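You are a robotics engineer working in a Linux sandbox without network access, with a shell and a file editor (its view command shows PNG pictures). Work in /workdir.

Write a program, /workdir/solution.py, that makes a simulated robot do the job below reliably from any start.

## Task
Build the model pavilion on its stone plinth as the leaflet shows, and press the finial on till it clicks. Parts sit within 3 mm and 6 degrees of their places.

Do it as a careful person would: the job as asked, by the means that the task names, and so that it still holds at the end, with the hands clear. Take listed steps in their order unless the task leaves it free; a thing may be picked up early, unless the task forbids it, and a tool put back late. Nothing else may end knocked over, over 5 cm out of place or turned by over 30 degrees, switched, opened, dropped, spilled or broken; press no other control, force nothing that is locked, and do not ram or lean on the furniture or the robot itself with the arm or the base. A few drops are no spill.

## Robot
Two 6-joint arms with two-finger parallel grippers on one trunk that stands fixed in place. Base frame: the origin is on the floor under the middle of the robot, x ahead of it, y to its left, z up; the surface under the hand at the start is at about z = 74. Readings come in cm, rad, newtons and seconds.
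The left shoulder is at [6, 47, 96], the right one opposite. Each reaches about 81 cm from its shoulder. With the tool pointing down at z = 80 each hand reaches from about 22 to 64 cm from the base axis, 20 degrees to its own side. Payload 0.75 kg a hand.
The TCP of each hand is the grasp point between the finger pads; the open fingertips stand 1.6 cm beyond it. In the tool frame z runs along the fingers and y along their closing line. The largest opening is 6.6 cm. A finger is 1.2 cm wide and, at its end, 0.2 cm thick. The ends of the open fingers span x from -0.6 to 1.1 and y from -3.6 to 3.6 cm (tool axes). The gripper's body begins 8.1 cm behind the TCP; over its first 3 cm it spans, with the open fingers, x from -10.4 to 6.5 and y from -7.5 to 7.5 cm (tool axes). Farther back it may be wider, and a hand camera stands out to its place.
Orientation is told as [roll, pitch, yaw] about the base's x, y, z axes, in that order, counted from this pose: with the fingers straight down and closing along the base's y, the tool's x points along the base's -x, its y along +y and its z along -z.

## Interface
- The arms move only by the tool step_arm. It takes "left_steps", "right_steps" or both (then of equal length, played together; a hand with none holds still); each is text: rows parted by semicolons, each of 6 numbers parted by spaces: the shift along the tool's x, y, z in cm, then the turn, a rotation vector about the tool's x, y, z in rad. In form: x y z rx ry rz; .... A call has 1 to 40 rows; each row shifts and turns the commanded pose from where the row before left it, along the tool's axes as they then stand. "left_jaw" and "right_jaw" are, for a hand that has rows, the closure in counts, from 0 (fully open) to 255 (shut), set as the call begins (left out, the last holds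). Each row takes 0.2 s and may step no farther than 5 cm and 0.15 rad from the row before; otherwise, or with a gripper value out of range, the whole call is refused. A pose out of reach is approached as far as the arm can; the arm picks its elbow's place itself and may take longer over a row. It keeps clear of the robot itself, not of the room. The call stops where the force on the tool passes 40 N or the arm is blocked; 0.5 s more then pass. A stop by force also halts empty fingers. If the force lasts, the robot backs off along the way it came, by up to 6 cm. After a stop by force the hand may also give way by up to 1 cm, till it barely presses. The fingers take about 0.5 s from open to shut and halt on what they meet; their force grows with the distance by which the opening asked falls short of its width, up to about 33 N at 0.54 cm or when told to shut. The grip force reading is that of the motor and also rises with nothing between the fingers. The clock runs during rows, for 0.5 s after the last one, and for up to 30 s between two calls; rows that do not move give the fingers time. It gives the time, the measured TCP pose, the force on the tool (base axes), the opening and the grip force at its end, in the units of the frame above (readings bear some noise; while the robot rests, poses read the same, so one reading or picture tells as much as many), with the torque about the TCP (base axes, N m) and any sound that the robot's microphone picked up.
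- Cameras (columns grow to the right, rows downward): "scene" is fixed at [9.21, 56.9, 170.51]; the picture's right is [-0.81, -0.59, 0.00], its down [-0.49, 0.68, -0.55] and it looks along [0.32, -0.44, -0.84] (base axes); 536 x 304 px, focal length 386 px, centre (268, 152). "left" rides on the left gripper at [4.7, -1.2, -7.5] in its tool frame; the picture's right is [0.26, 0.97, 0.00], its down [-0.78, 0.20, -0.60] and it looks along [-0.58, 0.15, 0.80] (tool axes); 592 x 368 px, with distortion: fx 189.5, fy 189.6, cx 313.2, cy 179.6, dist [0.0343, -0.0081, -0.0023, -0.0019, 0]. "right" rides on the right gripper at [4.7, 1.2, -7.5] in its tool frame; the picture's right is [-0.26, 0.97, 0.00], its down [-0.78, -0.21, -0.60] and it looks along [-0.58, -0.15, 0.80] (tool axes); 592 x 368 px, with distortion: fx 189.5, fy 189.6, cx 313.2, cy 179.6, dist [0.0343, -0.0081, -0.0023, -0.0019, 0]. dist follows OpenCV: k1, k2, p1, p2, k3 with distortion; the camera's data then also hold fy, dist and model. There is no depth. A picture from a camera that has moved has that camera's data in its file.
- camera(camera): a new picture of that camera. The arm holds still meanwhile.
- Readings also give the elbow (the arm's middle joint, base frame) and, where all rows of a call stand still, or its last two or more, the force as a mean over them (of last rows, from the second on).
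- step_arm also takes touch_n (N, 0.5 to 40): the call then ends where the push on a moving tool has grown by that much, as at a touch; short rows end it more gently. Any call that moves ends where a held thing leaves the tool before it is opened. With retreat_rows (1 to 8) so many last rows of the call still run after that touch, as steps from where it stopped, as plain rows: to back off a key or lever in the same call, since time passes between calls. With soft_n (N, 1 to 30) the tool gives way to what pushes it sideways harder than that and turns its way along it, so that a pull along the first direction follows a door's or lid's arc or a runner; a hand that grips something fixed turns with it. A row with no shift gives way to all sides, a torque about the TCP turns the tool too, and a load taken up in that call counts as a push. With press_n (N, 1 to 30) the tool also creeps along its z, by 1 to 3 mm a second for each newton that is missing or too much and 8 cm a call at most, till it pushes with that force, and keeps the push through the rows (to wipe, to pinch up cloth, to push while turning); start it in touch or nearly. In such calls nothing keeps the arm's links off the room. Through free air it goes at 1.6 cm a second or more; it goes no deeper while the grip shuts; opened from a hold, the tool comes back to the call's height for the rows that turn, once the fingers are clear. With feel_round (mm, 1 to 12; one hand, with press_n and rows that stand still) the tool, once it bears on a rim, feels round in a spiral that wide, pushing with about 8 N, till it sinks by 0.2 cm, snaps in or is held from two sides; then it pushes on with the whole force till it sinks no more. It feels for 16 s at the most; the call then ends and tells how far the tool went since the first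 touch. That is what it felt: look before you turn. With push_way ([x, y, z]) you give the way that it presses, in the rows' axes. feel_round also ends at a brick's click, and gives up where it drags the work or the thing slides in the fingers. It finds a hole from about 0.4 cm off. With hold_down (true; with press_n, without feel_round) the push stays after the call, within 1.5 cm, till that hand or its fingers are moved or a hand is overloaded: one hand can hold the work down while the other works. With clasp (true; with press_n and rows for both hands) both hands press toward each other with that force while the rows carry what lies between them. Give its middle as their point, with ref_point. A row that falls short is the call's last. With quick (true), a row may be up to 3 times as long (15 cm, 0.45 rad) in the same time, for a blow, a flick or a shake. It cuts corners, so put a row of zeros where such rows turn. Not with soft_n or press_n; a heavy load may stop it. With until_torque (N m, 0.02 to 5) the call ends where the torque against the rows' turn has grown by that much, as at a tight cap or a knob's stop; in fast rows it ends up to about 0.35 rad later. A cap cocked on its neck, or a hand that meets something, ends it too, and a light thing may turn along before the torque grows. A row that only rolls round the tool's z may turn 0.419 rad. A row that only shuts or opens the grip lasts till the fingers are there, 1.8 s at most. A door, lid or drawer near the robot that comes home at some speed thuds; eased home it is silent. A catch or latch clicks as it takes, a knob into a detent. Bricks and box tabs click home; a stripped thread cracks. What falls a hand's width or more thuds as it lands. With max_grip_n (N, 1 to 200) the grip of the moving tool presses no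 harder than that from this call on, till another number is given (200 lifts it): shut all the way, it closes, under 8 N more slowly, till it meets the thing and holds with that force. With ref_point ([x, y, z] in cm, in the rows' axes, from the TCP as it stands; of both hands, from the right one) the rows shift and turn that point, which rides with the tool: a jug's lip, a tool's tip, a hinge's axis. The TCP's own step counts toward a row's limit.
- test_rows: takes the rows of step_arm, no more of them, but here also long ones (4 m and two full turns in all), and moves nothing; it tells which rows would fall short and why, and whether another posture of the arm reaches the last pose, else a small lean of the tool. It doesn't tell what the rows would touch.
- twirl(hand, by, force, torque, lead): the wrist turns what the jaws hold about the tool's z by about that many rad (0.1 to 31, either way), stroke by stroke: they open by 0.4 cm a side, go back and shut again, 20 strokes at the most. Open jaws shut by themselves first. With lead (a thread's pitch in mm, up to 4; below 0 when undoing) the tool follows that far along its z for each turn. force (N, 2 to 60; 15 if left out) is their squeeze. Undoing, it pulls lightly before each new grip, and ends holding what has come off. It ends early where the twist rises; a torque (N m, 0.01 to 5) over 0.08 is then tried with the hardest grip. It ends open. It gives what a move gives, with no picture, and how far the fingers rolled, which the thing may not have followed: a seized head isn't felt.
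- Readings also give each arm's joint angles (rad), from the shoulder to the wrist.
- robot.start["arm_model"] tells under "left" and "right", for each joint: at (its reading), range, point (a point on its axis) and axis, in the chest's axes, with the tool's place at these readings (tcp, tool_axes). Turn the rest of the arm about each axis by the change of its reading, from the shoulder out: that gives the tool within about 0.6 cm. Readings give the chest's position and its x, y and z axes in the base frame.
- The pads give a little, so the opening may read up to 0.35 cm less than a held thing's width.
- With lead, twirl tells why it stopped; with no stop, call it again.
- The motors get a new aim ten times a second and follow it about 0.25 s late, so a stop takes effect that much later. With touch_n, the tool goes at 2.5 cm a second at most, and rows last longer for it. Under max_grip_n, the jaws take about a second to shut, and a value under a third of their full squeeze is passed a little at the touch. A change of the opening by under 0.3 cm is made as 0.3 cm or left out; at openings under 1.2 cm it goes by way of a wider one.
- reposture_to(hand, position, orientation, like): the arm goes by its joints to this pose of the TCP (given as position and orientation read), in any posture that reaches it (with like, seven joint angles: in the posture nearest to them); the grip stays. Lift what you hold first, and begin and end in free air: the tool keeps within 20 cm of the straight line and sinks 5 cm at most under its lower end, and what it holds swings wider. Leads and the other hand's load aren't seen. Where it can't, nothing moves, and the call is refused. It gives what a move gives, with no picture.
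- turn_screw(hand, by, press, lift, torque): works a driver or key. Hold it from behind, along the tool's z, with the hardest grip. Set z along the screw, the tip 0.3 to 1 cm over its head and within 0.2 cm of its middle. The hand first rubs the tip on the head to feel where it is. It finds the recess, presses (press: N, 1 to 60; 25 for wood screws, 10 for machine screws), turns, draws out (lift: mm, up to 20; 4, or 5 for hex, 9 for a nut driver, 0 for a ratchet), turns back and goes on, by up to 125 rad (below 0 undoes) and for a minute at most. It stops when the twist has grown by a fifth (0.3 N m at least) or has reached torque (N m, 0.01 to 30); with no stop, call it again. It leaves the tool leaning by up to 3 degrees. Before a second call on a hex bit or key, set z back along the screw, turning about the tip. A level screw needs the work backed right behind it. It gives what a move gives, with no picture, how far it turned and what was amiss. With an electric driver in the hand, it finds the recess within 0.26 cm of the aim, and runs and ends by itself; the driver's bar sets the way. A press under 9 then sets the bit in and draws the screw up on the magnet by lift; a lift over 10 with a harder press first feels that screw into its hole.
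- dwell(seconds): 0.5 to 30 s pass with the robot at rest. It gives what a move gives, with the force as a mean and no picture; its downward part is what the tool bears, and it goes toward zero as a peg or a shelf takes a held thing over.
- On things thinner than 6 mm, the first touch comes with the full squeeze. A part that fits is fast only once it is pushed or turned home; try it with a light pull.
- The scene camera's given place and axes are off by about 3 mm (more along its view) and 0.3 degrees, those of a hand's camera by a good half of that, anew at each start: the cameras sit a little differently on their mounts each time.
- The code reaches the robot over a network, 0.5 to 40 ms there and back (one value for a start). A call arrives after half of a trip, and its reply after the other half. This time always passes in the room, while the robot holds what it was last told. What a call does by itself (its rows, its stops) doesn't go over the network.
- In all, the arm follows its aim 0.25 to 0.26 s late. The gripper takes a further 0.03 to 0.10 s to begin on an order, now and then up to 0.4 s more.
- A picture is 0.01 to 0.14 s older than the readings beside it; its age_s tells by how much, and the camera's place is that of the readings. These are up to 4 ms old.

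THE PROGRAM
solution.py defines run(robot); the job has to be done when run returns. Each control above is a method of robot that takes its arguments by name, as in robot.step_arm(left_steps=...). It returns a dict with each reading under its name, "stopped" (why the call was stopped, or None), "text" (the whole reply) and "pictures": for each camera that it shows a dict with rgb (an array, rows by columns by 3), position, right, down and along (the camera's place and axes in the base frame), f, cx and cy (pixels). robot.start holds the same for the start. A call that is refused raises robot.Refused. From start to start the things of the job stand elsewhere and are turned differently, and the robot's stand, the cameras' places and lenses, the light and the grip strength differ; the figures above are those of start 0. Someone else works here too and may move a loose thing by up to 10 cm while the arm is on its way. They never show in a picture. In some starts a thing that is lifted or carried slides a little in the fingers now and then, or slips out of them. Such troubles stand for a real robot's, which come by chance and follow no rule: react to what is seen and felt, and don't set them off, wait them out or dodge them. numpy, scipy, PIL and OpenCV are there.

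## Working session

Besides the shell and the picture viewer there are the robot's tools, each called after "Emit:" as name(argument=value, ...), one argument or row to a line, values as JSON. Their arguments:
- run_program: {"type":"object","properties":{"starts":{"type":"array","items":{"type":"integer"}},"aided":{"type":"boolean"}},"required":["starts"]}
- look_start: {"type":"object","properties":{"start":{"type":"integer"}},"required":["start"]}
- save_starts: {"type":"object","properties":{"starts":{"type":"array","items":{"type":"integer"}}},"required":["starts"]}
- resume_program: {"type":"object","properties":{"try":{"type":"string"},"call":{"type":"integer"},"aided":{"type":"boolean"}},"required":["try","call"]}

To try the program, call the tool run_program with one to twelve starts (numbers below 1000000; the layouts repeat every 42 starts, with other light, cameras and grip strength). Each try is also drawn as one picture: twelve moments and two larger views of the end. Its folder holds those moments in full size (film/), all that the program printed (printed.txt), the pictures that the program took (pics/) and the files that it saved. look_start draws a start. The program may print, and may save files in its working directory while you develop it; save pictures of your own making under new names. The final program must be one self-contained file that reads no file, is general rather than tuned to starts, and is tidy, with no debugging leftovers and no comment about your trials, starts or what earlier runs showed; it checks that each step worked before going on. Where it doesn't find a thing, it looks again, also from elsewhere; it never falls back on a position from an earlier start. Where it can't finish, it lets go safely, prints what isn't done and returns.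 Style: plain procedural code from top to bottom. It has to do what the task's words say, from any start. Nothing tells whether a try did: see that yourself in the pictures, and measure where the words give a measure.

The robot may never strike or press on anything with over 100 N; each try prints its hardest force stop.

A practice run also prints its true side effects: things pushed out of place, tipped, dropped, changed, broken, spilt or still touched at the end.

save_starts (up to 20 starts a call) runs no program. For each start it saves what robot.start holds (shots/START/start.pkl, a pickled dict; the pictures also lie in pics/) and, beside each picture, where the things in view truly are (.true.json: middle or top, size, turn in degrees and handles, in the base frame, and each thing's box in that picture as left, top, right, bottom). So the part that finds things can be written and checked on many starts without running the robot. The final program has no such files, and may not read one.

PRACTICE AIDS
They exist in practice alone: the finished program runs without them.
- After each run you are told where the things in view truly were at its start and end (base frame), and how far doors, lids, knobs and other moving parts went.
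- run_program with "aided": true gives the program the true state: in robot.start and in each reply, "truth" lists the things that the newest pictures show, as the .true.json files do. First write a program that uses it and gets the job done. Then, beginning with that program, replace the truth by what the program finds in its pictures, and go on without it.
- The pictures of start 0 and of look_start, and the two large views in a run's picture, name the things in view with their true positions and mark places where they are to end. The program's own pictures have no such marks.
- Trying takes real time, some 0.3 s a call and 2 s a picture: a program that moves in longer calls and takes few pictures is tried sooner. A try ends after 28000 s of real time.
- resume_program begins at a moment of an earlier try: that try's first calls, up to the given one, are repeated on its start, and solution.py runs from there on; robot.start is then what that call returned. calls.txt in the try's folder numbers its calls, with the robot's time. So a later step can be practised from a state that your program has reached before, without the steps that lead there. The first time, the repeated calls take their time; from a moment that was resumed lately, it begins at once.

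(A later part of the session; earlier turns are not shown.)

```bash
cd /workdir; cat src/40_vision*
```

```text
# ---------------------------------------------------------------- pictures

def project(view, points):
    """Pixel places of points, and whether they lie in the picture."""
    local = (points - view['pose'][:3, 3]) @ view['pose'][:3, :3]
    depth = np.maximum(local[..., 2], 0.2)
    x, y = local[..., 0] / depth, local[..., 1] / depth
    k1, k2, p1, p2 = view['distortion'][:4]
    spread = np.minimum(x * x + y * y, 4.0)
    gain = 1 + k1 * spread + k2 * spread ** 2
    near_x, near_y = np.clip(x, -2, 2), np.clip(y, -2, 2)
    bent = np.stack([x * gain + 2 * p1 * near_x * near_y + p2 * (spread + 2 * near_x ** 2),
                     y * gain + 2 * p2 * near_x * near_y + p1 * (spread + 2 * near_y ** 2)], -1)
    pixels = bent * view['focal'] + view['centre']
    return pixels, (local[..., 2] > 1) & ((pixels > 2) & (pixels < view['size'] - 3)).all(-1)


def sample(image, pixels):
    """The image, from 0 to 1, at a two-dimensional array of pixel places."""
    values = cv2.remap(image, pixels.astype(np.float32), None, cv2.INTER_LINEAR, borderMode=cv2.BORDER_REPLICATE)
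    return values / np.float32(np.iinfo(image.dtype).max)


def lens(picture):
    return {'focal': np.array([picture['f'], picture.get('fy', picture['f'])]),
            'centre': np.array([picture['cx'], picture['cy']]) - 0.5,
            'distortion': np.array(picture.get('dist', np.zeros(5))),
            'size': np.array(picture['rgb'].shape[1::-1])}


def silhouette(view, things):
    """The pixels that these things cover, and a little more."""
    mask = np.zeros(view['size'][::-1], np.uint8)
    for thing in things:
        for body in thing['shape']['solids']:
            points = carry(thing['pose'], body['points'])
            if ((points - view['pose'][:3, 3]) @ view['pose'][:3, 2]).max() > 1:
                cv2.fillConvexPoly(mask, cv2.convexHull(project(view, points)[0].round().astype(np.int32)), 255)
    return cv2.dilate(mask, np.ones((7, 7), np.uint8))


def colours_in(picture):
    """A picture in linear light, with a map for each colour of how much each pixel has it."""
    light = (picture['rgb'].astype(np.float32) / 255) ** 2.2
    red, green, blue = np.moveaxis(np.log(cv2.GaussianBlur(light, (0, 0), 0.6) + 0.002), -1, 0)
    warm, golden = red - green, green - blue
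    wood = (warm > 0.45) & (warm < 1.1) & (np.abs(golden - warm) < 0.3)
    level, cast = np.median([green[wood], (golden - warm)[wood]], 1) if wood.sum() > 2000 else (np.log(0.1), 0)
    bright = green - level
    maps = [ramp(warm - 0.5 * golden, 0.65, 1.15),
            ramp(-warm, 0.1, 0.6) * ramp(golden, -0.15, 0.1),
            ramp(golden - 0.5 * warm, 0.7, 1.15) * ramp(warm, -0.15, 0.05),
            ramp(-warm, -0.5, -0.3) * ramp(warm, -0.45, -0.25) * ramp(-golden, -1.0, -0.75) * ramp(bright, -0.3, 0.5),
            ramp(warm, 0.2, 0.35) * ramp(-warm, -1.2, -0.9) * ramp(warm - golden, -0.8, -0.5) * ramp(bright, 0.1, 0.7),
            ramp(golden - warm - cast, 0.15, 0.85) * ramp(warm, -0.15, 0.0)]
    return {'light': np.uint16(light * 65535), 'maps': np.uint8(np.array(maps) * 255)}


def in_sight(view, points):
    """Pixel places of points, and whether they lie in the picture and clear of the hand's own fingers."""
    pixels, shown = project(view, points)
    column, row = np.moveaxis(np.clip(pixels, 0, view['size'] - 1).astype(int), -1, 0)
    return pixels, shown & (view['blind'][row, column] == 0)


def first_hits(eye, points, things):
    """For rays from eye to points: how far along they first meet a thing (1 at the point), and its colour."""
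    reach, colour = np.full(len(points), np.inf), np.full(len(points), -1)
    ways = unit(points - eye)
    for thing in things:
        middle = middle_of(thing) - eye
        near = np.flatnonzero(middle @ middle - np.maximum(ways @ middle, 0) ** 2 < thing['shape']['radius'] ** 2)
        if len(near) == 0:
            continue
        start = (eye - thing['pose'][:3, 3]) @ thing['pose'][:3, :3]
        rays = (points[near] - eye) @ thing['pose'][:3, :3]
        for body in thing['shape']['solids']:
            slope = rays @ body['faces'][:, :3].T + 1e-12
            crossing = -(body['faces'][:, :3] @ start + body['faces'][:, 3]) / slope
            enter = np.where(slope < 0, crossing, 0).max(1)
            hit = (enter < np.where(slope > 0, crossing, np.inf).min(1)) & (enter < reach[near])
            reach[near[hit]] = enter[hit]
            colour[near[hit]] = COLOURS.index(body['colour'])
    return reach, colour


def outline(view, thing, scene):
    """The samples of a thing's edges that this view should show, with their outward normals in the picture."""
    edges, pose, eye = thing['shape']['edges'], thing['pose'], view['pose'][:3, 3]
    points = carry(pose, edges[:, :3])
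    along, face_a, face_b = (edges[:, k:k + 3] @ pose[:3, :3].T for k in (3, 6, 9))
    sort, colour = edges[:, 12].astype(int), edges[:, 13].astype(int)
    toward, distance = unit(eye - points), length(eye - points)
    front_a, front_b = dot(toward, face_a), dot(toward, face_b)
    border = (sort != RIM) & (front_a * front_b < 0)
    glossy = (sort == CREASE) & (np.maximum(front_a, front_b) < 0.3)
    pixels, shown = in_sight(view, points)
    shown &= border | ((sort == RIM) & (front_a > 0.25)) | ((sort == CREASE) & (np.minimum(front_a, front_b) > 0.2))
    keep = np.flatnonzero(shown)
    zoom = np.maximum(7 / distance[keep], 1)
    scale = zoom * distance[keep] / view['focal'][0]
    outward = np.where((sort == RIM)[:, None], face_b, face_a + face_b)[keep]
    across = unit(np.cross(along[keep], toward[keep]))
    step = across * np.where(dot(across, outward) < 0, -scale, scale)[:, None]
    reach, met = first_hits(eye, np.vstack([points[keep] + k * step for k in (-1, 0.3, 2.5)]), scene + view['blockers'])
    gap = (reach - 1).reshape(3, -1) * distance[keep]
    own, _, beyond = met.reshape(3, -1)
    free = (gap.min(0) > -0.5 - 8 * scale) & (gap[1] > -0.05 - 1.5 * scale) & (own == colour[keep])
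    run = unit(project(view, points[keep] + 0.01 * along[keep])[0] - pixels[keep])
    normals = np.c_[run[:, 1], -run[:, 0]]
    normals *= np.sign(dot(project(view, points[keep] + step)[0] - pixels[keep], normals))[:, None]
    found = {'points': points[keep], 'pixels': pixels[keep], 'normals': normals, 'zoom': zoom, 'colour': colour[keep],
             'rim': sort[keep] == RIM, 'border': border[keep] & (beyond != colour[keep]),
             'faint': border[keep] & (beyond == colour[keep]) & (gap[2] > 0.3),
             'rough': (edges[keep, 14] + 0.1 * glossy[keep]) / scale, 'index': keep}
    return {name: values[free] for name, values in found.items()}


def match_edges(view, edges, span):
    """Looks up to span pixels to both sides of each edge sample; gives the offsets and which are sound."""
    count = len(edges['pixels'])
    if count == 0 or span == 0:
        return np.zeros(count), edges['border'] | edges['rim'] | edges['faint']
    steps = np.arange(-span - 4, span + 4.01, 0.5)
    places = edges['pixels'][:, None] + edges['normals'][:, None] * np.outer(edges['zoom'], steps)[..., None]
    sideways = (edges['normals'][:, ::-1] * [0.8, -0.8])[:, None]
    light = sum(sample(view['light'], places + k * sideways) for k in (-1, 0, 1)) / 3
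    member = np.stack([sample(colour_map, places) for colour_map in view['maps']])[edges['colour'], np.arange(count)]
    shade = np.log(light.sum(2) + 0.01)
    member, shade = cv2.blur(member, (3, 1)), cv2.blur(shade, (3, 1))
    inner, outer = np.roll(member, 3, 1), np.roll(member, -3, 1)
    darker = np.roll(shade, 3, 1) - np.roll(shade, -3, 1)
    crease = 2 * np.minimum(np.abs(darker), 0.45) * np.minimum(inner, outer) * (edges['faint'][:, None] | (span <= 3))
    score = np.where(edges['border'][:, None], inner - outer,
                     np.where(edges['rim'][:, None], np.tanh(1.5 * darker) * (0.5 + inner / 2), crease))
    score = score * (np.abs(steps) <= span + 0.5) * (sample(view['blind'], places) < 0.5)
    best = (score - 0.2 * np.abs(steps) / span).argmax(1)
    rows = np.arange(count)
    contrast = light[rows, np.maximum(best - 4, 0)] - light[rows, np.minimum(best + 4, len(steps) - 1)]
    slope = ((np.roll(light, 1, 1) - np.roll(light, -1, 1)) * contrast[:, None]).sum(2)
    shiny = edges['border'] & (edges['colour'] == COLOURS.index('gold'))
    slope[shiny] = -np.gradient(member, axis=1)[shiny]
    slope = cv2.GaussianBlur(slope, (5, 1), 1.0)
    peak = np.where(np.abs(np.arange(len(steps)) - best[:, None]) <= 3, slope, -np.inf).argmax(1)
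    peak = np.clip(peak, 1, len(steps) - 2)
    before, top, after = slope[rows, peak - 1], slope[rows, peak], slope[rows, peak + 1]
    offsets = steps[peak] + 0.25 * np.clip((before - after) / np.minimum(before - 2 * top + after, -1e-12), -2, 2)
    return offsets, (score[rows, best] > 0.3) & (top >= np.maximum(before, after))


def leverage(view, edges, origin):
    """By how many pixels each edge sample moves outward with a step of its thing about origin, and of the view."""
    points = edges['points']
    moved = project(view, points + 0.001 * np.eye(3)[:, None])[0] - edges['pixels']
    pull = (dot(moved, edges['normals']) / edges['zoom']).T / 0.001
    return np.c_[pull, np.cross(points - origin, pull), -pull, np.cross(view['pose'][:3, 3] - points, pull)]


def evidence(edges, rows, weight):
    """The normal matrix of these rows, less what a common shift or swelling of the edges would explain."""
    common = np.c_[0.1 * edges['normals'], 0.3 * edges['border'], 0.3 * edges['rim']]
    shared = (common.T * weight) @ rows
    return (rows.T * weight) @ rows - shared.T @ np.linalg.solve((common.T * weight) @ common + np.eye(4), shared)


def slack_at(slack, offset):
    """The same slack, told for a point that lies at offset."""
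    return np.r_[slack[:3] + np.cross(slack[3:].T, offset).T, slack[3:]]


def freedom(thing, groups, point):
    """How the step of a thing about point follows from the steps of all groups, in units of their slack."""
    return np.hstack([slack_at(slack, point - members[0]['pose'][:3, 3]) if among(thing, members) else 0 * slack
                      for members, slack in groups])


def members_of(groups):
    return list({id(thing): thing for members, _ in groups for thing in members}.values())


def fit(views, groups, scene, spans, view_slack, start=0.0):
    """Moves rigid groups of things, and the views, till the things' edges lie on those in the pictures.

    A group is (things, slack): slack is a 6 x 6 matrix whose columns are the steps by which the group
    may be off, about the origin of its first thing. view_slack tells the same of each camera as six figures.
    The search begins at the steps in start. Gives the steps taken, in units of their slack, and their
    information matrix; a span of 0 only foretells it.
    """
    things = members_of(groups)
    groups = groups + [([view], np.diag(row)) for view, row in zip(views, np.broadcast_to(view_slack, (len(views), 6)))]
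    first = [mover['pose'] for mover in things + views]
    freedoms = [freedom(mover, groups, pose[:3, 3]) for mover, pose in zip(things + views, first)]

    def move(steps):
        for mover, pose, free in zip(things + views, first, freedoms):
            mover['pose'] = nudged(pose, free @ steps)
        return steps

    total = move(np.zeros(6 * len(groups)) + start)
    for span in spans:
        blocks = []
        for (v, view), (t, thing) in itertools.product(enumerate(views, len(things)), enumerate(things)):
            edges = outline(view, thing, scene)
            offsets, sound = match_edges(view, edges, span)
            if sound.any():
                free = np.r_[freedoms[t], freedoms[v]]
                index = np.flatnonzero(free.any(0))
                blocks.append((edges, np.c_[leverage(view, edges, thing['pose'][:3, 3]) @ free[:, index], offsets],
                               sound / ((0.15 + 0.15 * (span or 2)) ** 2 + edges['rough'] ** 2), np.r_[index, -1]))
        step = np.zeros(len(total))
        for softness in (6, 3, 2, 1.5, 1.5) if span else (1,):
            normal = np.zeros((len(total) + 1,) * 2)
            for edges, rows, weight, index in blocks:
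                miss = rows @ np.r_[step, -1][index]
                normal[np.ix_(index, index)] += evidence(edges, rows, weight / (1 + weight * (miss / softness) ** 2) ** 2)
            step = np.linalg.solve(normal[:-1, :-1] + np.eye(len(total)), normal[:-1, -1] - total)
        total = move(total + step)
    return total.reshape(-1, 6), normal[:-1, :-1]


def tally(views, things, scene):
    """How many samples of these things' borders and rims the views show where they should be, and of how many."""
    good = count = 0
    for view, thing in itertools.product(views, things):
        edges = outline(view, thing, scene)
        offsets, sound = match_edges(view, edges, 3)
        telling = (edges['border'] + edges['rim'] + 0.3 * edges['faint']) / (1 + 5 * (edges['colour'] == COLOURS.index('tan')))
        good += telling @ (sound & (np.abs(offsets) < 1 + edges['rough']))
        count += telling.sum()
    return good, count


def agreement(views, thing, scene, least=12):
    """The share of a thing's outline, of least samples or more, that the views show where it should be."""
    good, count = tally(views, [thing], scene)
    return good / max(count, least)
```

```bash
cd /workdir; cat src/50_motion*
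```

```text
# ---------------------------------------------------------------- moving

LOWEST = np.array([-1.9, -1.5, 0.5, -2.85, 0.3, -2.9])
HIGHEST = np.array([1.9, 1.19, 2.9, 2.85, 2.1, 2.9])
EASY_MARGIN = np.array([0.3, 0.3, 0.7, 1.0, 0.4, 0.5])
DRAWN_IN = np.array([0.0, -0.35, 1.75, 0.0, 1.45, 0.0])
USUAL_LAG = np.array([0.005, 0.012, 0.009, 0.0025, 0.0025, 0.006])
STIFFNESS = np.array([43, 265, 227, 78, 37, 10.4]) * 100  # N cm / rad
SCATTER = np.array([0.001, 0.0017, 0.0025, 0.001, 0.0015, 0.001])


class Slipped(Exception):
    """A part has left the fingers."""


def strain(joints, grace=0.0):
    """How near postures are to the joints' limits; infinite where they are beyond them by more than grace."""
    margin = np.minimum(joints - LOWEST, HIGHEST - joints) / EASY_MARGIN
    return np.where(margin.min(-1) < -grace, np.inf, (np.maximum(1 - margin, 0) ** 2).sum(-1))


def other_arm(world, arm):
    return world['arms'][OTHER[arm['hand']]]


def surroundings(world, arm):
    """All that an arm and what it holds may meet."""
    return [ROOM] + without(world['things'], arm['held']) + arm_things(other_arm(world, arm))


def hand_room(tools, opening, things, far=5.0):
    centres, radii = hand_balls(opening)
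    return np.minimum((gaps(carry(tools, centres), things, far + radii) - radii).min(-1), far)


def arm_room(arm, joints, things, far=5.0):
    """The least gap between things and an arm with its load, for a stack of postures."""
    tools = tool_pose(arm, joints)
    forearm = carry(elbow_pose(arm, joints), np.outer([10, 18, 25], Z))
    room = np.minimum(hand_room(tools, arm['width'], things, far), gaps(forearm, things, far + 4).min(-1) - 4)
    if arm['held']:
        room = np.minimum(room, gaps(carry(tools @ arm['grip'], arm['held']['shape']['probes']), things, far).min(-1))
    return room


def take_readings(world, reply):
    """Notes where the arms and the parts in their hands are, and whether such a part is heard to click."""
    for hand, arm in world['arms'].items():
        pose = shift(reply[hand + '_position'] - SHOULDER[hand])
        pose[:3, :3] = Rotation.from_euler('xyz', reply[hand + '_orientation']).as_matrix() * [-1, 1, -1]
        arm.update(joints=backward(pose), width=reply[hand + '_width'], angles=reply[hand + '_joint angles'])
        if arm['held']:
            arm['held']['pose'] = tool_pose(arm) @ arm['grip']
            if re.search('heard.*(click|snap)', reply['text']):
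                arm['held']['clicked'] = True


def lose(world, part):
    """Notes that a part is not where it was thought to be."""
    world['things'] = without(world['things'], part)
    world['lost'] = without(world['lost'], part) + [part]
    if part.get('site') == 'rack':
        del part['site']
    for arm in world['arms'].values():
        if arm['held'] is part:
            arm['held'] = None
            raise Slipped


def play(world, arm, poses, still=0, opening=None):
    """Sends an arm's command through poses, told relative to its shoulder; tells whether all rows ran."""
    hand, poses = arm['hand'], list(poses) or [arm['command']]
    poses += poses[-1:] * still
    jaw = {} if opening is None else {hand + '_jaw': int(np.clip(255 * (1 - opening / WIDE_OPEN), 0, 255))}
    for first in range(0, len(poses), 40):
        rows, before = [], dict(arm)
        for pose in poses[first:first + 40]:
            step = difference(inverse(arm['command']) @ pose, np.eye(4))
            step /= max(1, length(step[:3]) / 4.9, length(step[3:]) / 0.148)
            row = np.r_[step[:3].round(2), step[3:].round(3)]
            arm['command'] = arm['command'] @ nudged(np.eye(4), row)
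            rows.append(' '.join(f'{value:.3f}' for value in row))
        reply = world['robot'].step_arm(**{hand + '_steps': '; '.join(rows)}, **jaw)
        take_readings(world, reply)
        halted = reply['stopped'] or 'approached as far as' in reply['text']
        if halted:
            arm['command'], arm['sag'] = forward(arm['joints']), usual_sag(arm['joints'])
        for holder in world['arms'].values():
            if holder['held'] and holder['width'] < 0.15:
                lose(world, holder['held'])
        if halted:
            return False
        learn_friction(arm, before)
    return True


def learn_friction(arm, before):
    """Learns from a move how far the command must lead each joint: by sag, and by lag either way to move it."""
    step = difference(arm['command'], before['command'])
    upset = 4 * (length(step[3:]) > 0.004) + 0.5 * length(step[:3]) + 10 * length(step[3:])
    doubt = arm['doubt'] + SCATTER[:, None, None] ** 2 * np.diag([upset, 0.02 * upset])
    lead, moved = backward(arm['command']) - arm['joints'] - arm['sag'], arm['joints'] - before['joints']
    sure = np.delete(np.not_equal(arm['angles'], before['angles']), 2) & (np.abs(moved) > 0.7 * SCATTER)
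    way = np.where(sure, np.sign(moved), np.sign(lead) * (np.abs(lead) > arm['lag']))
    rows = np.c_[np.abs(way), way]
    spread = np.einsum('jab,jb->ja', doubt, rows)
    gain = spread / ((spread * rows).sum(1) + SCATTER ** 2)[:, None]
    surprise = lead + way * (SCATTER * ~sure - arm['lag'])
    arm.update(sag=arm['sag'] + gain[:, 0] * surprise, doubt=doubt - gain[:, :, None] * spread[:, None],
               lag=np.clip(arm['lag'] + gain[:, 1] * surprise, 0.5 * USUAL_LAG, 1.8 * USUAL_LAG))


def usual_sag(joints):
    """How far the command has to lead the joints to bear the arm's weight."""
    return np.array([0, -0.009 * (np.sin(joints[1] + ELBOW_OFFSET) + np.sin(joints[1] + joints[2])), -0.005, 0, 0, 0])


def anchor(world, arm):
    """Tells the robot the commanded pose outright, since rows only add to it."""
    pose = shift(SHOULDER[arm['hand']]) @ arm['command']
    orientation = Rotation.from_matrix(pose[:3, :3] * [-1, 1, -1]).as_euler('xyz')
    try:
        take_readings(world, world['robot'].reposture_to(hand=arm['hand'], position=pose[:3, 3].tolist(),
                                                         orientation=orientation.tolist(), like=arm['angles']))
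    except world['robot'].Refused:
        pass


def path_through(postures, ease=True):
    """Postures along straight lines between these, spaced so that each makes one row."""
    fine = np.vstack([np.linspace(a, b, 30) for a, b in zip(postures, postures[1:])])
    tools = forward(fine)
    turns = Rotation.from_matrix(tools[:, :3, :3])
    effort = np.max([length(np.diff(tools[:, :3, 3], axis=0)) / 4, (turns[1:] * turns[:-1].inv()).magnitude() / 0.135,
                     np.abs(np.diff(fine, axis=0)).max(1) / 0.16], 0)
    done = np.r_[0, np.cumsum(effort + 1e-9)]
    count = int(done[-1]) + 1 + 3 * ease
    paces = np.minimum(np.minimum(np.arange(count), np.arange(count)[::-1]) + 1, 3 if ease else 1)
    marks = done[-1] * np.cumsum(paces) / paces.sum()
    return np.stack([np.interp(marks, done, joint) for joint in fine.T], 1)


def retreats(arm, joints):
    """Postures ever farther out of the way: first higher up, then drawn in."""
    raised = joints_for(arm, shift(np.outer([4, 9, 15], Z)) @ tool_pose(arm, joints))
    drawn = joints + np.outer([0.12, 0.25, 0.4, 0.65, 1], (DRAWN_IN - joints) * [0, 1, 1, 0, 0, 0])
    easy = (strain(raised) < strain(joints) + 1) & (np.abs(raised - joints).max(1) < 1)
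    return np.vstack([joints, np.where(easy[:, None], raised, drawn[:3]), drawn[3:]])


def route(arm, goal, things):
    """The best way to a posture, as far out of the way as needed, and by how much it lacks room."""
    ends = np.array([arm['joints'], goal])
    end_room, end_places = arm_room(arm, ends, things, 3), tool_pose(arm, ends)[:, :3, 3]
    leaving, arriving, best = retreats(arm, ends[0]), retreats(arm, goal), (None, np.inf)
    for first, last in sorted(itertools.product(range(len(leaving)), repeat=2), key=length):
        postures = [ends[0], leaving[first], arriving[last], goal]
        path = path_through(postures)
        away = length(tool_pose(arm, path)[:, None, :3, 3] - end_places)
        wanted = np.minimum(3, (end_room - 0.3 + 0.15 * away).min(1))
        lack = (wanted - arm_room(arm, path, things, 3)).max()
        if lack < best[1]:
            best = postures, lack
        if lack <= 0:
            break
    return best


def travel(world, arm, goal, opening=None):
    """Moves an arm by its joints to a posture; the other arm makes way if it has to."""
    other = other_arm(world, arm)
    postures, lack = route(arm, goal, surroundings(world, arm))
    crowded = arm_room(arm, path_through(postures), arm_things(other)).min() < 2
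    if (lack > 0 or crowded) and not other['held'] and not other['fixed']:
        arm['fixed'] = True
        park(world, other)
        arm['fixed'] = False
        postures, lack = route(arm, goal, surroundings(world, arm))
    if lack > 2:
        return False
    anchor(world, arm)
    arm['drift'] = np.eye(4)
    lag = np.clip((goal - path_through(postures)[-3]) / 0.01, -1, 1) * arm['lag']
    commands = [backward(arm['command'])] + [joints + usual_sag(joints) + lag for joints in postures[1:]]
    arm['sag'] = usual_sag(goal)
    return play(world, arm, forward(path_through(commands)), 2, opening)


def glide(world, arm, goal, tolerance=0.5, opening=None):
    """Moves a tool along a straight line to a pose, and corrects it; tells whether it got there."""
    for _ in range(6):
        here = tool_pose(arm)
        step = difference(goal, here)
        count = int(max(length(step[:3]) / 0.6, length(step[3:]) / 0.05)) + 1
        path = joints_for(arm, np.array([nudged(here, step * (k + 1) / count) for k in range(count)]))
        lead = arm['sag'] + np.clip((path[-1] - arm['joints']) / 0.002, -1, 1) * arm['lag']
        if not play(world, arm, forward(path + lead), 1, opening):
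            return False
        miss = length(difference(goal, tool_pose(arm)) * [1, 1, 1, 5, 5, 5])
        if miss < tolerance or length((forward(arm['joints'] + arm['sag']) - forward(arm['joints']))[:3, 3]) > 3.5:
            break
    return miss < tolerance + 0.2


def joint_effects(arm, point):
    """For each joint: the step that a point of the held part makes as it turns."""
    here, *moved = tool_pose(arm, arm['joints'] + 1e-4 * np.eye(7, 6, -1)) @ arm['grip'] @ shift(point)
    return np.array([difference(pose, here) for pose in moved]) / 1e-4


def poise(world, arm, point, step, weights):
    """Moves a held part by a small step with the wrist alone, and leaves the other joints slack, ready to go down."""
    effects = joint_effects(arm, point)[3:] @ weights
    turns = np.r_[0, 0, 0, np.linalg.solve(effects @ effects.T + 4 * np.eye(3), effects @ (step @ weights))]
    ways = np.clip(turns / 0.003, -1, 1) + [0, 0.6, 0.2, 0, 0, 0]
    return play(world, arm, [forward(arm['joints'] + turns + arm['sag'] + ways * arm['lag'])])


def creep(world, arm, point, step, weights):
    """Moves a held part by a small step, as nearly as a mere shift of the command can.

    A turn of the command scatters far more than a shift. So the shift is chosen whose outcome,
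    with each joint's friction and scatter, comes nearest to the step by these weights.
    """
    draws = world['random'].normal(size=(10, 1, 6)) * 1.3 * SCATTER
    best, effects = arm['command'], joint_effects(arm, point)
    for reach in 0.5, 0.2, 0.07:
        commands = shift(world['random'].uniform(-reach, reach, (600, 3))) @ best
        leads = backward(commands) - arm['joints'] - arm['sag'] + np.r_[draws, -draws]
        misses = ((leads - np.clip(leads, -arm['lag'], arm['lag'])) @ effects - step) @ weights
        best = commands[(length(misses.mean(0)) ** 2 + 0.2 * misses[..., :2].var(0).sum(1)).argmin()]
    return play(world, arm, [best])


def park(world, arm):
    if np.abs(arm['joints'] - DRAWN_IN).max() > 0.1:
        travel(world, arm, DRAWN_IN)


def view_from(world, arm, joints):
    """What is known of a hand camera's view before its picture is taken."""
    view = dict(arm['lens'], pose=tool_pose(arm, joints) @ camera_mount(arm['hand'], arm['errors']))
    return dict(view, hand=arm['hand'], joints=joints, blind=silhouette(view, arm_things(arm, joints)[:2]),
                blockers=arm_things(other_arm(world, arm)))


def look(world, arm):
    picture = world['robot'].camera(camera=arm['hand'])['pictures'][arm['hand']]
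    return view_from(world, arm, arm['joints']) | colours_in(picture)


def vantages(world, arm, target, near, far, things):
    """Postures, clear of things, from which a hand's camera sees target at a distance between near and far."""
    draw = world['random'].uniform([-2, 0, -2.2, -0.5, -0.6, near], [2, 1.6, 2.2, 0.5, -0.35, far], (1200, 6))
    heading, tilt, twist, across, down, distance = draw.T
    toward = target - SHOULDER[arm['hand']]
    tools = spin(Z, np.arctan2(toward[1], toward[0]) + heading) @ spin(Y, np.pi - tilt) @ spin(Z, twist)
    rays = unit(np.c_[across, down, np.ones(len(draw))]) * distance[:, None]
    tools[:, :3, 3] = target - carry(tools @ CAMERA_MOUNT[arm['hand']], rays[:, None])[:, 0]
    joints = joints_for(arm, tools[(tools @ CAMERA_MOUNT[arm['hand']])[:, 2, 3] - target[2] > 0.35 * distance])
    joints = joints[strain(joints) < 1.2]
    return joints[arm_room(arm, joints, things, 3) > 2.5]
```

```bash
cd /workdir; cat src/60_search*
```

```text
# ---------------------------------------------------------------- finding things

CELL = 0.5
WORKTOP = np.array([[14, -72, TABLE_Z + 0.25], [92, 68, TABLE_Z + 8]])
ERROR_SPREAD = np.repeat([0.03, 0.03, 0.17, 0.003, 0.5, 0.01], 3)
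VIEW_SLACK = np.repeat([0.08, 0.003], 3)
ON_TABLE = np.diag([1, 1, 0, 0, 0, 0.15])
TUMBLED = np.diag([0.7, 0.7, 0.7, 0.2, 0.2, 0.2])
YAWS = spin(Z, np.radians(np.arange(0, 360, 7.5)))
SHOWS_TOO = {'red': ('railing', 'column', 'lantern', 'large roof', 'small roof'),
             'green': ('beam', 'large roof', 'small roof'), 'yellow': ('large roof', 'small roof', 'finial'),
             'stone': ('plinth', 'table', 'lantern'), 'gold': ('beam', 'large roof', 'small roof')}


def colour_volume(views, bounds, masked=(), known=()):
    """For a grid of points: how much of each colour the views show there, beside masked things and before known ones."""
    axes = [np.arange(low, high, CELL) for low, high in bounds.T]
    total = np.zeros((len(views[0]['maps']), *map(len, axes)), np.float32)
    weights = np.full_like(total[0], 0.8 if known else 0.1)
    for view in views:
        view = dict(view, blind=view['blind'] | silhouette(view, masked))
        shadowed = dict(view, blind=silhouette(view, known))
        for level, z in enumerate(axes[2]):
            sheet = np.stack(np.meshgrid(*axes[:2], z, indexing='ij'), -1)[:, :, 0]
            pixels, shown = in_sight(view, sheet)
            if known:
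                doubtful = shown & ~in_sight(shadowed, sheet)[1]
                shown[doubtful] = first_hits(view['pose'][:3, 3], sheet[doubtful], known)[0] > 1
            weight = shown * 1500 / ((sheet - view['pose'][:3, 3]) ** 2 + 100).sum(-1)
            total[..., level] += np.stack([sample(colour_map, pixels) for colour_map in view['maps']]) * weight
            weights[..., level] += weight
    return {'values': total / weights, 'low': bounds[0]}


def stands_clear(kind, pose, known, overlap):
    """Whether no more of a thing than the share overlap lies within known things."""
    room = gaps(carry(pose, np.vstack([SHAPES[kind]['middle'], SHAPES[kind]['probes']])), known)
    return room[0] > 0.7 - overlap and (room < 0).mean() < overlap


def main_colour(kind):
    return [body['colour'] for body in SHAPES[kind]['solids'] if body['colour'] != 'tan'][-1]


def depth_in(kind, points):
    """How far points lie within the part of a kind that has its main colour."""
    return -np.min([body_gaps(body, points) for body in SHAPES[kind]['solids'] if body['colour'] == main_colour(kind)], 0)


def colour_marks(kind, rest):
    """The points that should and should not have a kind's main colour when it lies on the table in this pose."""
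    corners = carry(rest, SHAPES[kind]['points'])
    cloud = np.random.default_rng(0).uniform(corners.min(0), np.minimum(corners.max(0), TABLE_Z + 7), (2000, 3))
    within = cloud[depth_in(kind, carry(inverse(rest), cloud)) > 0.1][:80]
    if kind == 'leaflet':
        return carry(inverse(rest), within), np.array([[x, 2 if abs(x) > 22 else -3, 0.3] for x in np.arange(-27, 28, 1.5)])
    footprint = ConvexHull((corners[:, None, :2] + circle(1.1, 8)).reshape(-1, 2))
    border = footprint.points[np.r_[footprint.vertices, footprint.vertices[0]]]
    way = np.r_[0, np.cumsum(length(np.diff(border, axis=0)))]
    beside = np.stack([np.interp(np.linspace(0, way[-1], 36), way, axis) for axis in border.T], 1)
    return carry(inverse(rest), within), carry(inverse(rest), at_height(beside, within[:, 2].mean()))


def likeliest(volume, kind, seeds, trials):
    """Poses, the best first, that match the colours: each trial, a pose with its marks, is tried at each seed cell."""
    values = volume['values'][COLOURS.index(main_colour(kind))]
    strides = np.array(values.strides) // values.itemsize

    def colour_at(pose, points):
        offsets = (carry(pose, points) / CELL).round().astype(int) @ strides
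        return values.take((seeds @ strides)[:, None] + offsets, mode='clip').mean(1)

    scores = np.array([colour_at(pose, within) - 0.8 * colour_at(pose, beside) for pose, within, beside in trials])
    which, score = scores.argmax(0), scores.max(0)
    while score.max(initial=0) > 0.1:
        best = score.argmax()
        yield shift(volume['low'] + seeds[best] * CELL) @ trials[which[best]][0]
        score[length(seeds - seeds[best]) * CELL < (0.8 if seeds[:, 2].any() else 2)] = 0


def proposals(volume, kind, turns, known, count):
    """The poses on the table, clear of known things, in which a kind best matches the colours."""
    side = int(SHAPES[kind]['radius']) + 1
    from_above = volume['values'][COLOURS.index(main_colour(kind)), :, :, :8].max(2)
    seeds = np.argwhere(cv2.blur(from_above, (side, side))[..., None] > 0.08)
    trials = []
    for rest in rests(kind, turns):
        marks = colour_marks(kind, rest)
        trials += [(shift(-volume['low'] * Z) @ yaw @ rest, *marks) for yaw in YAWS if kind != 'leaflet' or yaw[0, 1] > 0.7]
    poses = likeliest(volume, kind, seeds[(seeds % (3 if kind == 'leaflet' else 1) == 0).all(1)], trials)
    return list(itertools.islice((pose for pose in poses if stands_clear(kind, pose, known, 0.1)), count))


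def tumbled_proposals(volume, kind, known, count):
    """The poses, at any height and turned any way, in which a kind best matches the colours."""
    middle, radius = SHAPES[kind]['middle'], SHAPES[kind]['radius']
    cloud = middle + np.random.default_rng(0).uniform(-1, 1, (40000, 3)) * (radius + 1)
    depth = depth_in(kind, cloud)
    marks = cloud[depth > 0.1][:70], cloud[np.abs(depth + 0.8) < 0.2][:70]
    blurred = uniform_filter(volume['values'][COLOURS.index(main_colour(kind))] ** 2, 3 + 2 * int(radius / 3))
    seeds = np.transpose(np.unravel_index(blurred.argsort(None)[-500:], blurred.shape))
    turns = np.tile(UPRIGHT, (5000, 1, 1))
    turns[:, :3, :3] = Rotation.random(len(turns), np.random.default_rng(0)).as_matrix()
    poses = likeliest(volume, kind, seeds, [(turn, *marks) for turn in turns @ shift(-middle)])
    return list(itertools.islice((pose for pose in poses if stands_clear(kind, pose, known + [ROOM], 0.55)), count))


def nearest_views(views, thing, count=4):
    def worth(view):
        shown = in_sight(view, carry(thing['pose'], thing['shape']['probes']))[1].mean()
        return shown / length(middle_of(thing) - view['pose'][:3, 3])
    return [dict(view) for view in sorted(views, key=worth, reverse=True)[:count]]


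def look_alikes(kind, pose):
    """The poses in which a kind looks nearly as it does in this one, and lies as low."""
    poses = pose @ LOOK_ALIKES.get(kind, [UPRIGHT])
    lowest = carry(poses, SHAPES[kind]['points'])[..., 2].min(1)
    return shift(np.outer(lowest[0] - lowest, Z)) @ poses


def blocked_view(views, thing, known):
    """How much of its colour the views show where they should look through a beam's notches or a railing's bars."""
    kind, pose = thing['kind'], thing['pose']
    points = carry(pose, SEE_THROUGH[kind])
    total, weights = 0.5e-6, 1e-6
    for view in views:
        eye = view['pose'][:3, 3]
        pixels, shown = in_sight(view, points)
        shown &= first_hits(eye, points, known + view['blockers'])[0] > 1
        shown &= np.isinf(first_hits(eye, points - 0.2 * pose[:3, 2], [thing] * (kind == 'beam'))[0])
        weight = shown * (((points - eye) @ pose[:3, 1]) / length(points - eye) ** 2) ** 2
        total += sample(view['maps'][COLOURS.index(main_colour(kind))], pixels[None])[0] @ weight
        weights += weight.sum()
    return total / weights


def fitted(views, kind, pose, known, slack):
    """A thing fitted from this pose, the share of it that agrees with the views, and its merit among look-alikes."""
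    thing = make_thing(kind, pose)
    near = nearest_views(views, thing)
    fit(near, [([thing], slack)], known + [thing], (7, 5, 3, 2), VIEW_SLACK)
    good, count = tally(near, [thing], known + [thing])
    share, merit = good / max(count, 12), 2 * good - count
    if kind in SEE_THROUGH:
        merit = 0.5 * share + 0.25 * (pose[2, 2] + 0.18) ** 2 - blocked_view(views, thing, known)
    return thing, share, merit


def best_match(views, kind, poses, known, astray):
    """Fits a kind from each of these poses; gives the thing that agrees best with the views, and how well.

    A thing that has gone astray may lie any way up, and on other things.
    """
    best = None, 0.0
    for pose in poses:
        if astray:
            pose = fitted(views, kind, pose, known, TUMBLED)[0]['pose']
        alikes = look_alikes(kind, pose) if astray or kind in ('plinth', 'beam', 'finial') else [pose]
        thing, share, _ = max((fitted(views, kind, alike, known, TUMBLED if astray else ON_TABLE) for alike in alikes),
                              key=lambda trial: trial[2])
        if share > best[1] and stands_clear(kind, thing['pose'], known + [ROOM] * astray, 0.55 if astray else 0.1):
            best = thing, share
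        if best[1] > (0.75 if astray else 0.6):
            break
    return best


def calibrate(world, views, things, slack, view_slack):
    """Fits the errors of both arms, so that their readings tell where the views were truly taken."""
    _, information = fit(views, [([thing], slack) for thing in things], world['things'], (4, 3, 2), view_slack)
    count = 6 * len(things)
    scale = np.tile(view_slack, len(views))
    prior = np.r_[np.ones(count), np.full(len(scale), 1e-3)]
    doubt = inverse(information + np.diag(prior))
    view_doubt = 4 * doubt[count:, count:] * np.outer(scale, scale) + np.diag(np.tile(VIEW_SLACK / 4, len(views)) ** 2)
    weight = np.linalg.cholesky(inverse(view_doubt)).T

    def view_steps(scaled):
        errors = dict(zip(HANDS, scaled.reshape(2, -1) * ERROR_SPREAD))
        return np.concatenate([difference(camera_pose(view['hand'], errors[view['hand']], view['joints']), view['pose'])
                               for view in views])

    start = np.concatenate([world['arms'][hand]['errors'] / ERROR_SPREAD for hand in HANDS])
    best = least_squares(lambda scaled: np.r_[scaled, weight @ view_steps(scaled)], start, method='lm', ftol=1e-4).x
    for hand, scaled in zip(HANDS, best.reshape(2, -1)):
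        world['arms'][hand]['errors'] = scaled * ERROR_SPREAD
    steps = view_steps(best)
    for view, step in zip(views, steps.reshape(-1, 6)):
        view['pose'] = nudged(view['pose'], step)
    following = doubt[:count, count:] @ np.linalg.solve(doubt[count:, count:], steps / scale)
    for thing, step in zip(things, following.reshape(-1, 6)):
        thing['pose'] = nudged(thing['pose'], slack @ step)


def plinth_in(view, guess):
    """The plinth as one view shows it, whatever is amiss with the view's pose, and how well it agrees."""
    best = None, 0.0
    if in_sight(view, carry(guess, SHAPES['plinth']['probes']))[1].mean() < 0.5:
        return best
    for pose in proposals(colour_volume([view], around(guess[:3, 3], 22, 2.6)), 'plinth', [UPRIGHT], [], 3) + [guess]:
        plinth = make_thing('plinth', max(pose @ LOOK_ALIKES['plinth'], key=lambda each: each[:3, 0] @ guess[:3, 0]))
        fit([view], [([plinth], np.diag([2, 2, 2, 0.06, 0.06, 0.15]))], [plinth], (16, 12, 9, 6, 4, 3, 2), np.zeros(6))
        share = agreement([view], plinth, [plinth], least=200)
        if share > best[1]:
            best = plinth, share
        if share > 0.8:
            break
    return best


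def around(place, reach, height):
    """The bounds of the space over the table near a place."""
    return np.c_[np.clip([place[:2] - reach, place[:2] + reach], *WORKTOP[:, :2]), WORKTOP[0, 2] + [0, height]]


def overview(world, offset):
    """Views from high up over the whole table."""
    views = []
    for hand, arm in world['arms'].items():
        if arm['held']:
            continue
        for heading, reach, tilt, twist in ((-0.1, 38, 0, -1.4), (0.4, 43, 0, -0.9), (0.8, 48, 0.05, -0.8),
                                            (0.55, 50, 0.1, 0.4), (0.75, 36, -0.1, 0.8)):
            joints = backward(spin(Z, -SIDE[hand] * (heading + offset)) @ shift([reach, 0, 9])
                              @ spin(Y, np.pi - tilt) @ spin(Z, -SIDE[hand] * twist))
            if travel(world, arm, joints, WIDE_OPEN):
                views.append(look(world, arm))
    return views


def views_around(world, arm, target, count, near, far):
    """Views of a place from postures that differ as much as may be."""
    postures = vantages(world, arm, target, near, far, [ROOM] + world['things'])
    chosen = [arm['joints']]
    for _ in range(min(count, len(postures))):
        apart = length((postures[:, None] - chosen) * [4, 2, 1.5, 1, 1, 0.6]).min(1)
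        chosen.append(postures[apart.argmax()])
    return [look(world, arm) for joints in sorted(chosen[1:], key=lambda joints: joints[5])
            if travel(world, arm, joints, WIDE_OPEN)]


def calibrate_on_plinth(world, views):
    """Finds the plinth and calibrates both arms on views of it, which are added to views."""
    volume = colour_volume(views, WORKTOP)
    world['things'] = [make_thing('unseen', np.eye(4))]
    world['things'] += [make_thing('leaflet', pose) for pose in proposals(volume, 'leaflet', [UPRIGHT], [], 1)]
    for pose in proposals(volume, 'plinth', [UPRIGHT], [], 4):
        plinth, share = max((plinth_in(view, guess) for view in nearest_views(views, make_thing('plinth', pose), 2)
                             for guess in pose @ LOOK_ALIKES['plinth']), key=lambda sighting: sighting[1])
        if share > 0.7:
            break
    else:
        return None
    plinth['pose'] = shift([*plinth['pose'][:2, 3], TABLE_Z]) @ spin(Z, yaw_of(plinth['pose']))
    for hand in HANDS[::-1]:
        park(world, world['arms'][OTHER[hand]])
        views += views_around(world, world['arms'][hand], middle_of(plinth), 5, 22, 34)
    sound = []
    for view in views:
        seen, share = plinth_in(view, plinth['pose'])
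        if share > 0.72:
            view['pose'] = plinth['pose'] @ inverse(seen['pose']) @ view['pose']
            sound.append(view)
    if min(sum(view['hand'] == hand for view in sound) for hand in HANDS) < 4:
        return None
    world['things'] = [plinth]
    for _ in range(2):
        calibrate(world, sound, [plinth], 2 * ON_TABLE, 10 * VIEW_SLACK)
    for view in views:
        view['pose'] = camera_pose(view['hand'], world['arms'][view['hand']]['errors'], view['joints'])
    return plinth if min(agreement([view], plinth, [plinth]) for view in sound) > 0.5 else None


def survey(world, offset):
    """Calibrates the arms and finds the things on the table; tells whether the calibration is sound."""
    for arm in world['arms'].values():
        arm['errors'] = np.zeros(len(ERROR_SPREAD))
    views = overview(world, offset)
    plinth = world['plinth'] = calibrate_on_plinth(world, views)
    if plinth is None:
        return False
    plinth.update(site='plinth', place=UPRIGHT)
    volume = colour_volume(views, WORKTOP)
    things, world['lost'] = world['things'], []
    for kind in ('leaflet', 'rackful', 'large roof', 'small roof', 'lantern', 'table', *['beam'] * 4, 'finial'):
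        if kind == 'finial':
            volume = colour_volume(views, WORKTOP, things)
        poses = proposals(volume, kind, RESTING[kind][:2 if kind == 'finial' else 1], things, 4)
        thing, share = best_match(views, kind, poses, things, False)
        if share < (0.01 if kind == 'leaflet' else 0.3):
            if kind in ('leaflet', 'rackful'):
                return False
            world['lost'].append(make_thing(kind, poses[0] if poses else plinth['pose']))
        elif kind == 'rackful':
            things += [dict(make_thing(name, thing['pose'] @ place), site='rack', place=place)
                       for name, place in [('rack', UPRIGHT)] + IN_RACK]
        else:
            things.append(thing)
    calibrate(world, views, [thing for thing in things if thing['kind'] not in ('leaflet', 'rack')],
              0.3 * ON_TABLE, 3 * VIEW_SLACK)
    world['front'] = min(carry(thing['pose'], thing['shape']['points'])[:, 0].min() for thing in things)
    return True


def find_in(views, lost, known, reach):
    """The thing within reach of where a lost one was last that is most like it, and how well it agrees."""
    kind, last = lost['kind'], middle_of(lost)
    masked = [thing for thing in known if thing['kind'] in ('leaflet', *SHOWS_TOO[main_colour(kind)])]
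    volume = colour_volume(views, around(last, reach, max(10, last[2] - TABLE_Z + 3) if reach < 20 else 8), masked, known)
    poses = [lost['pose']] + proposals(volume, kind, RESTING[kind], known, 3)
    if kind == 'plinth':
        return best_match(views, kind, poses, known, False)
    return best_match(views, kind, poses + tumbled_proposals(volume, kind, known, 6), known, True)


def seek(world, lost):
    """Looks for a lost thing, first near where it was last and then all over the table; tells whether it is found."""
    def close_views(place, near, far):
        arms = [arm for arm in world['arms'].values() if not arm['held']]
        return [view for arm in arms for view in views_around(world, arm, place, 3, near, far)]

    views = close_views((middle_of(lost) + TABLE_Z * Z) * [1, 1, 0.5], 22, 32)
    thing, share = find_in(views, lost, world['things'], 18) if views else (None, 0)
    if share < 0.5:
        views += overview(world, world['random'].uniform(-0.1, 0.15))
        thing, share = find_in(views, lost, world['things'], 200)
    if thing and share < 0.7:
        views += close_views(middle_of(thing), 16, 26)
        thing, share = find_in(nearest_views(views, thing, 8), thing, world['things'], 12)
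    if share < 0.42:
        return False
    lost['pose'] = thing['pose']
    world['lost'], world['things'] = without(world['lost'], lost), world['things'] + [lost]
    return True
```

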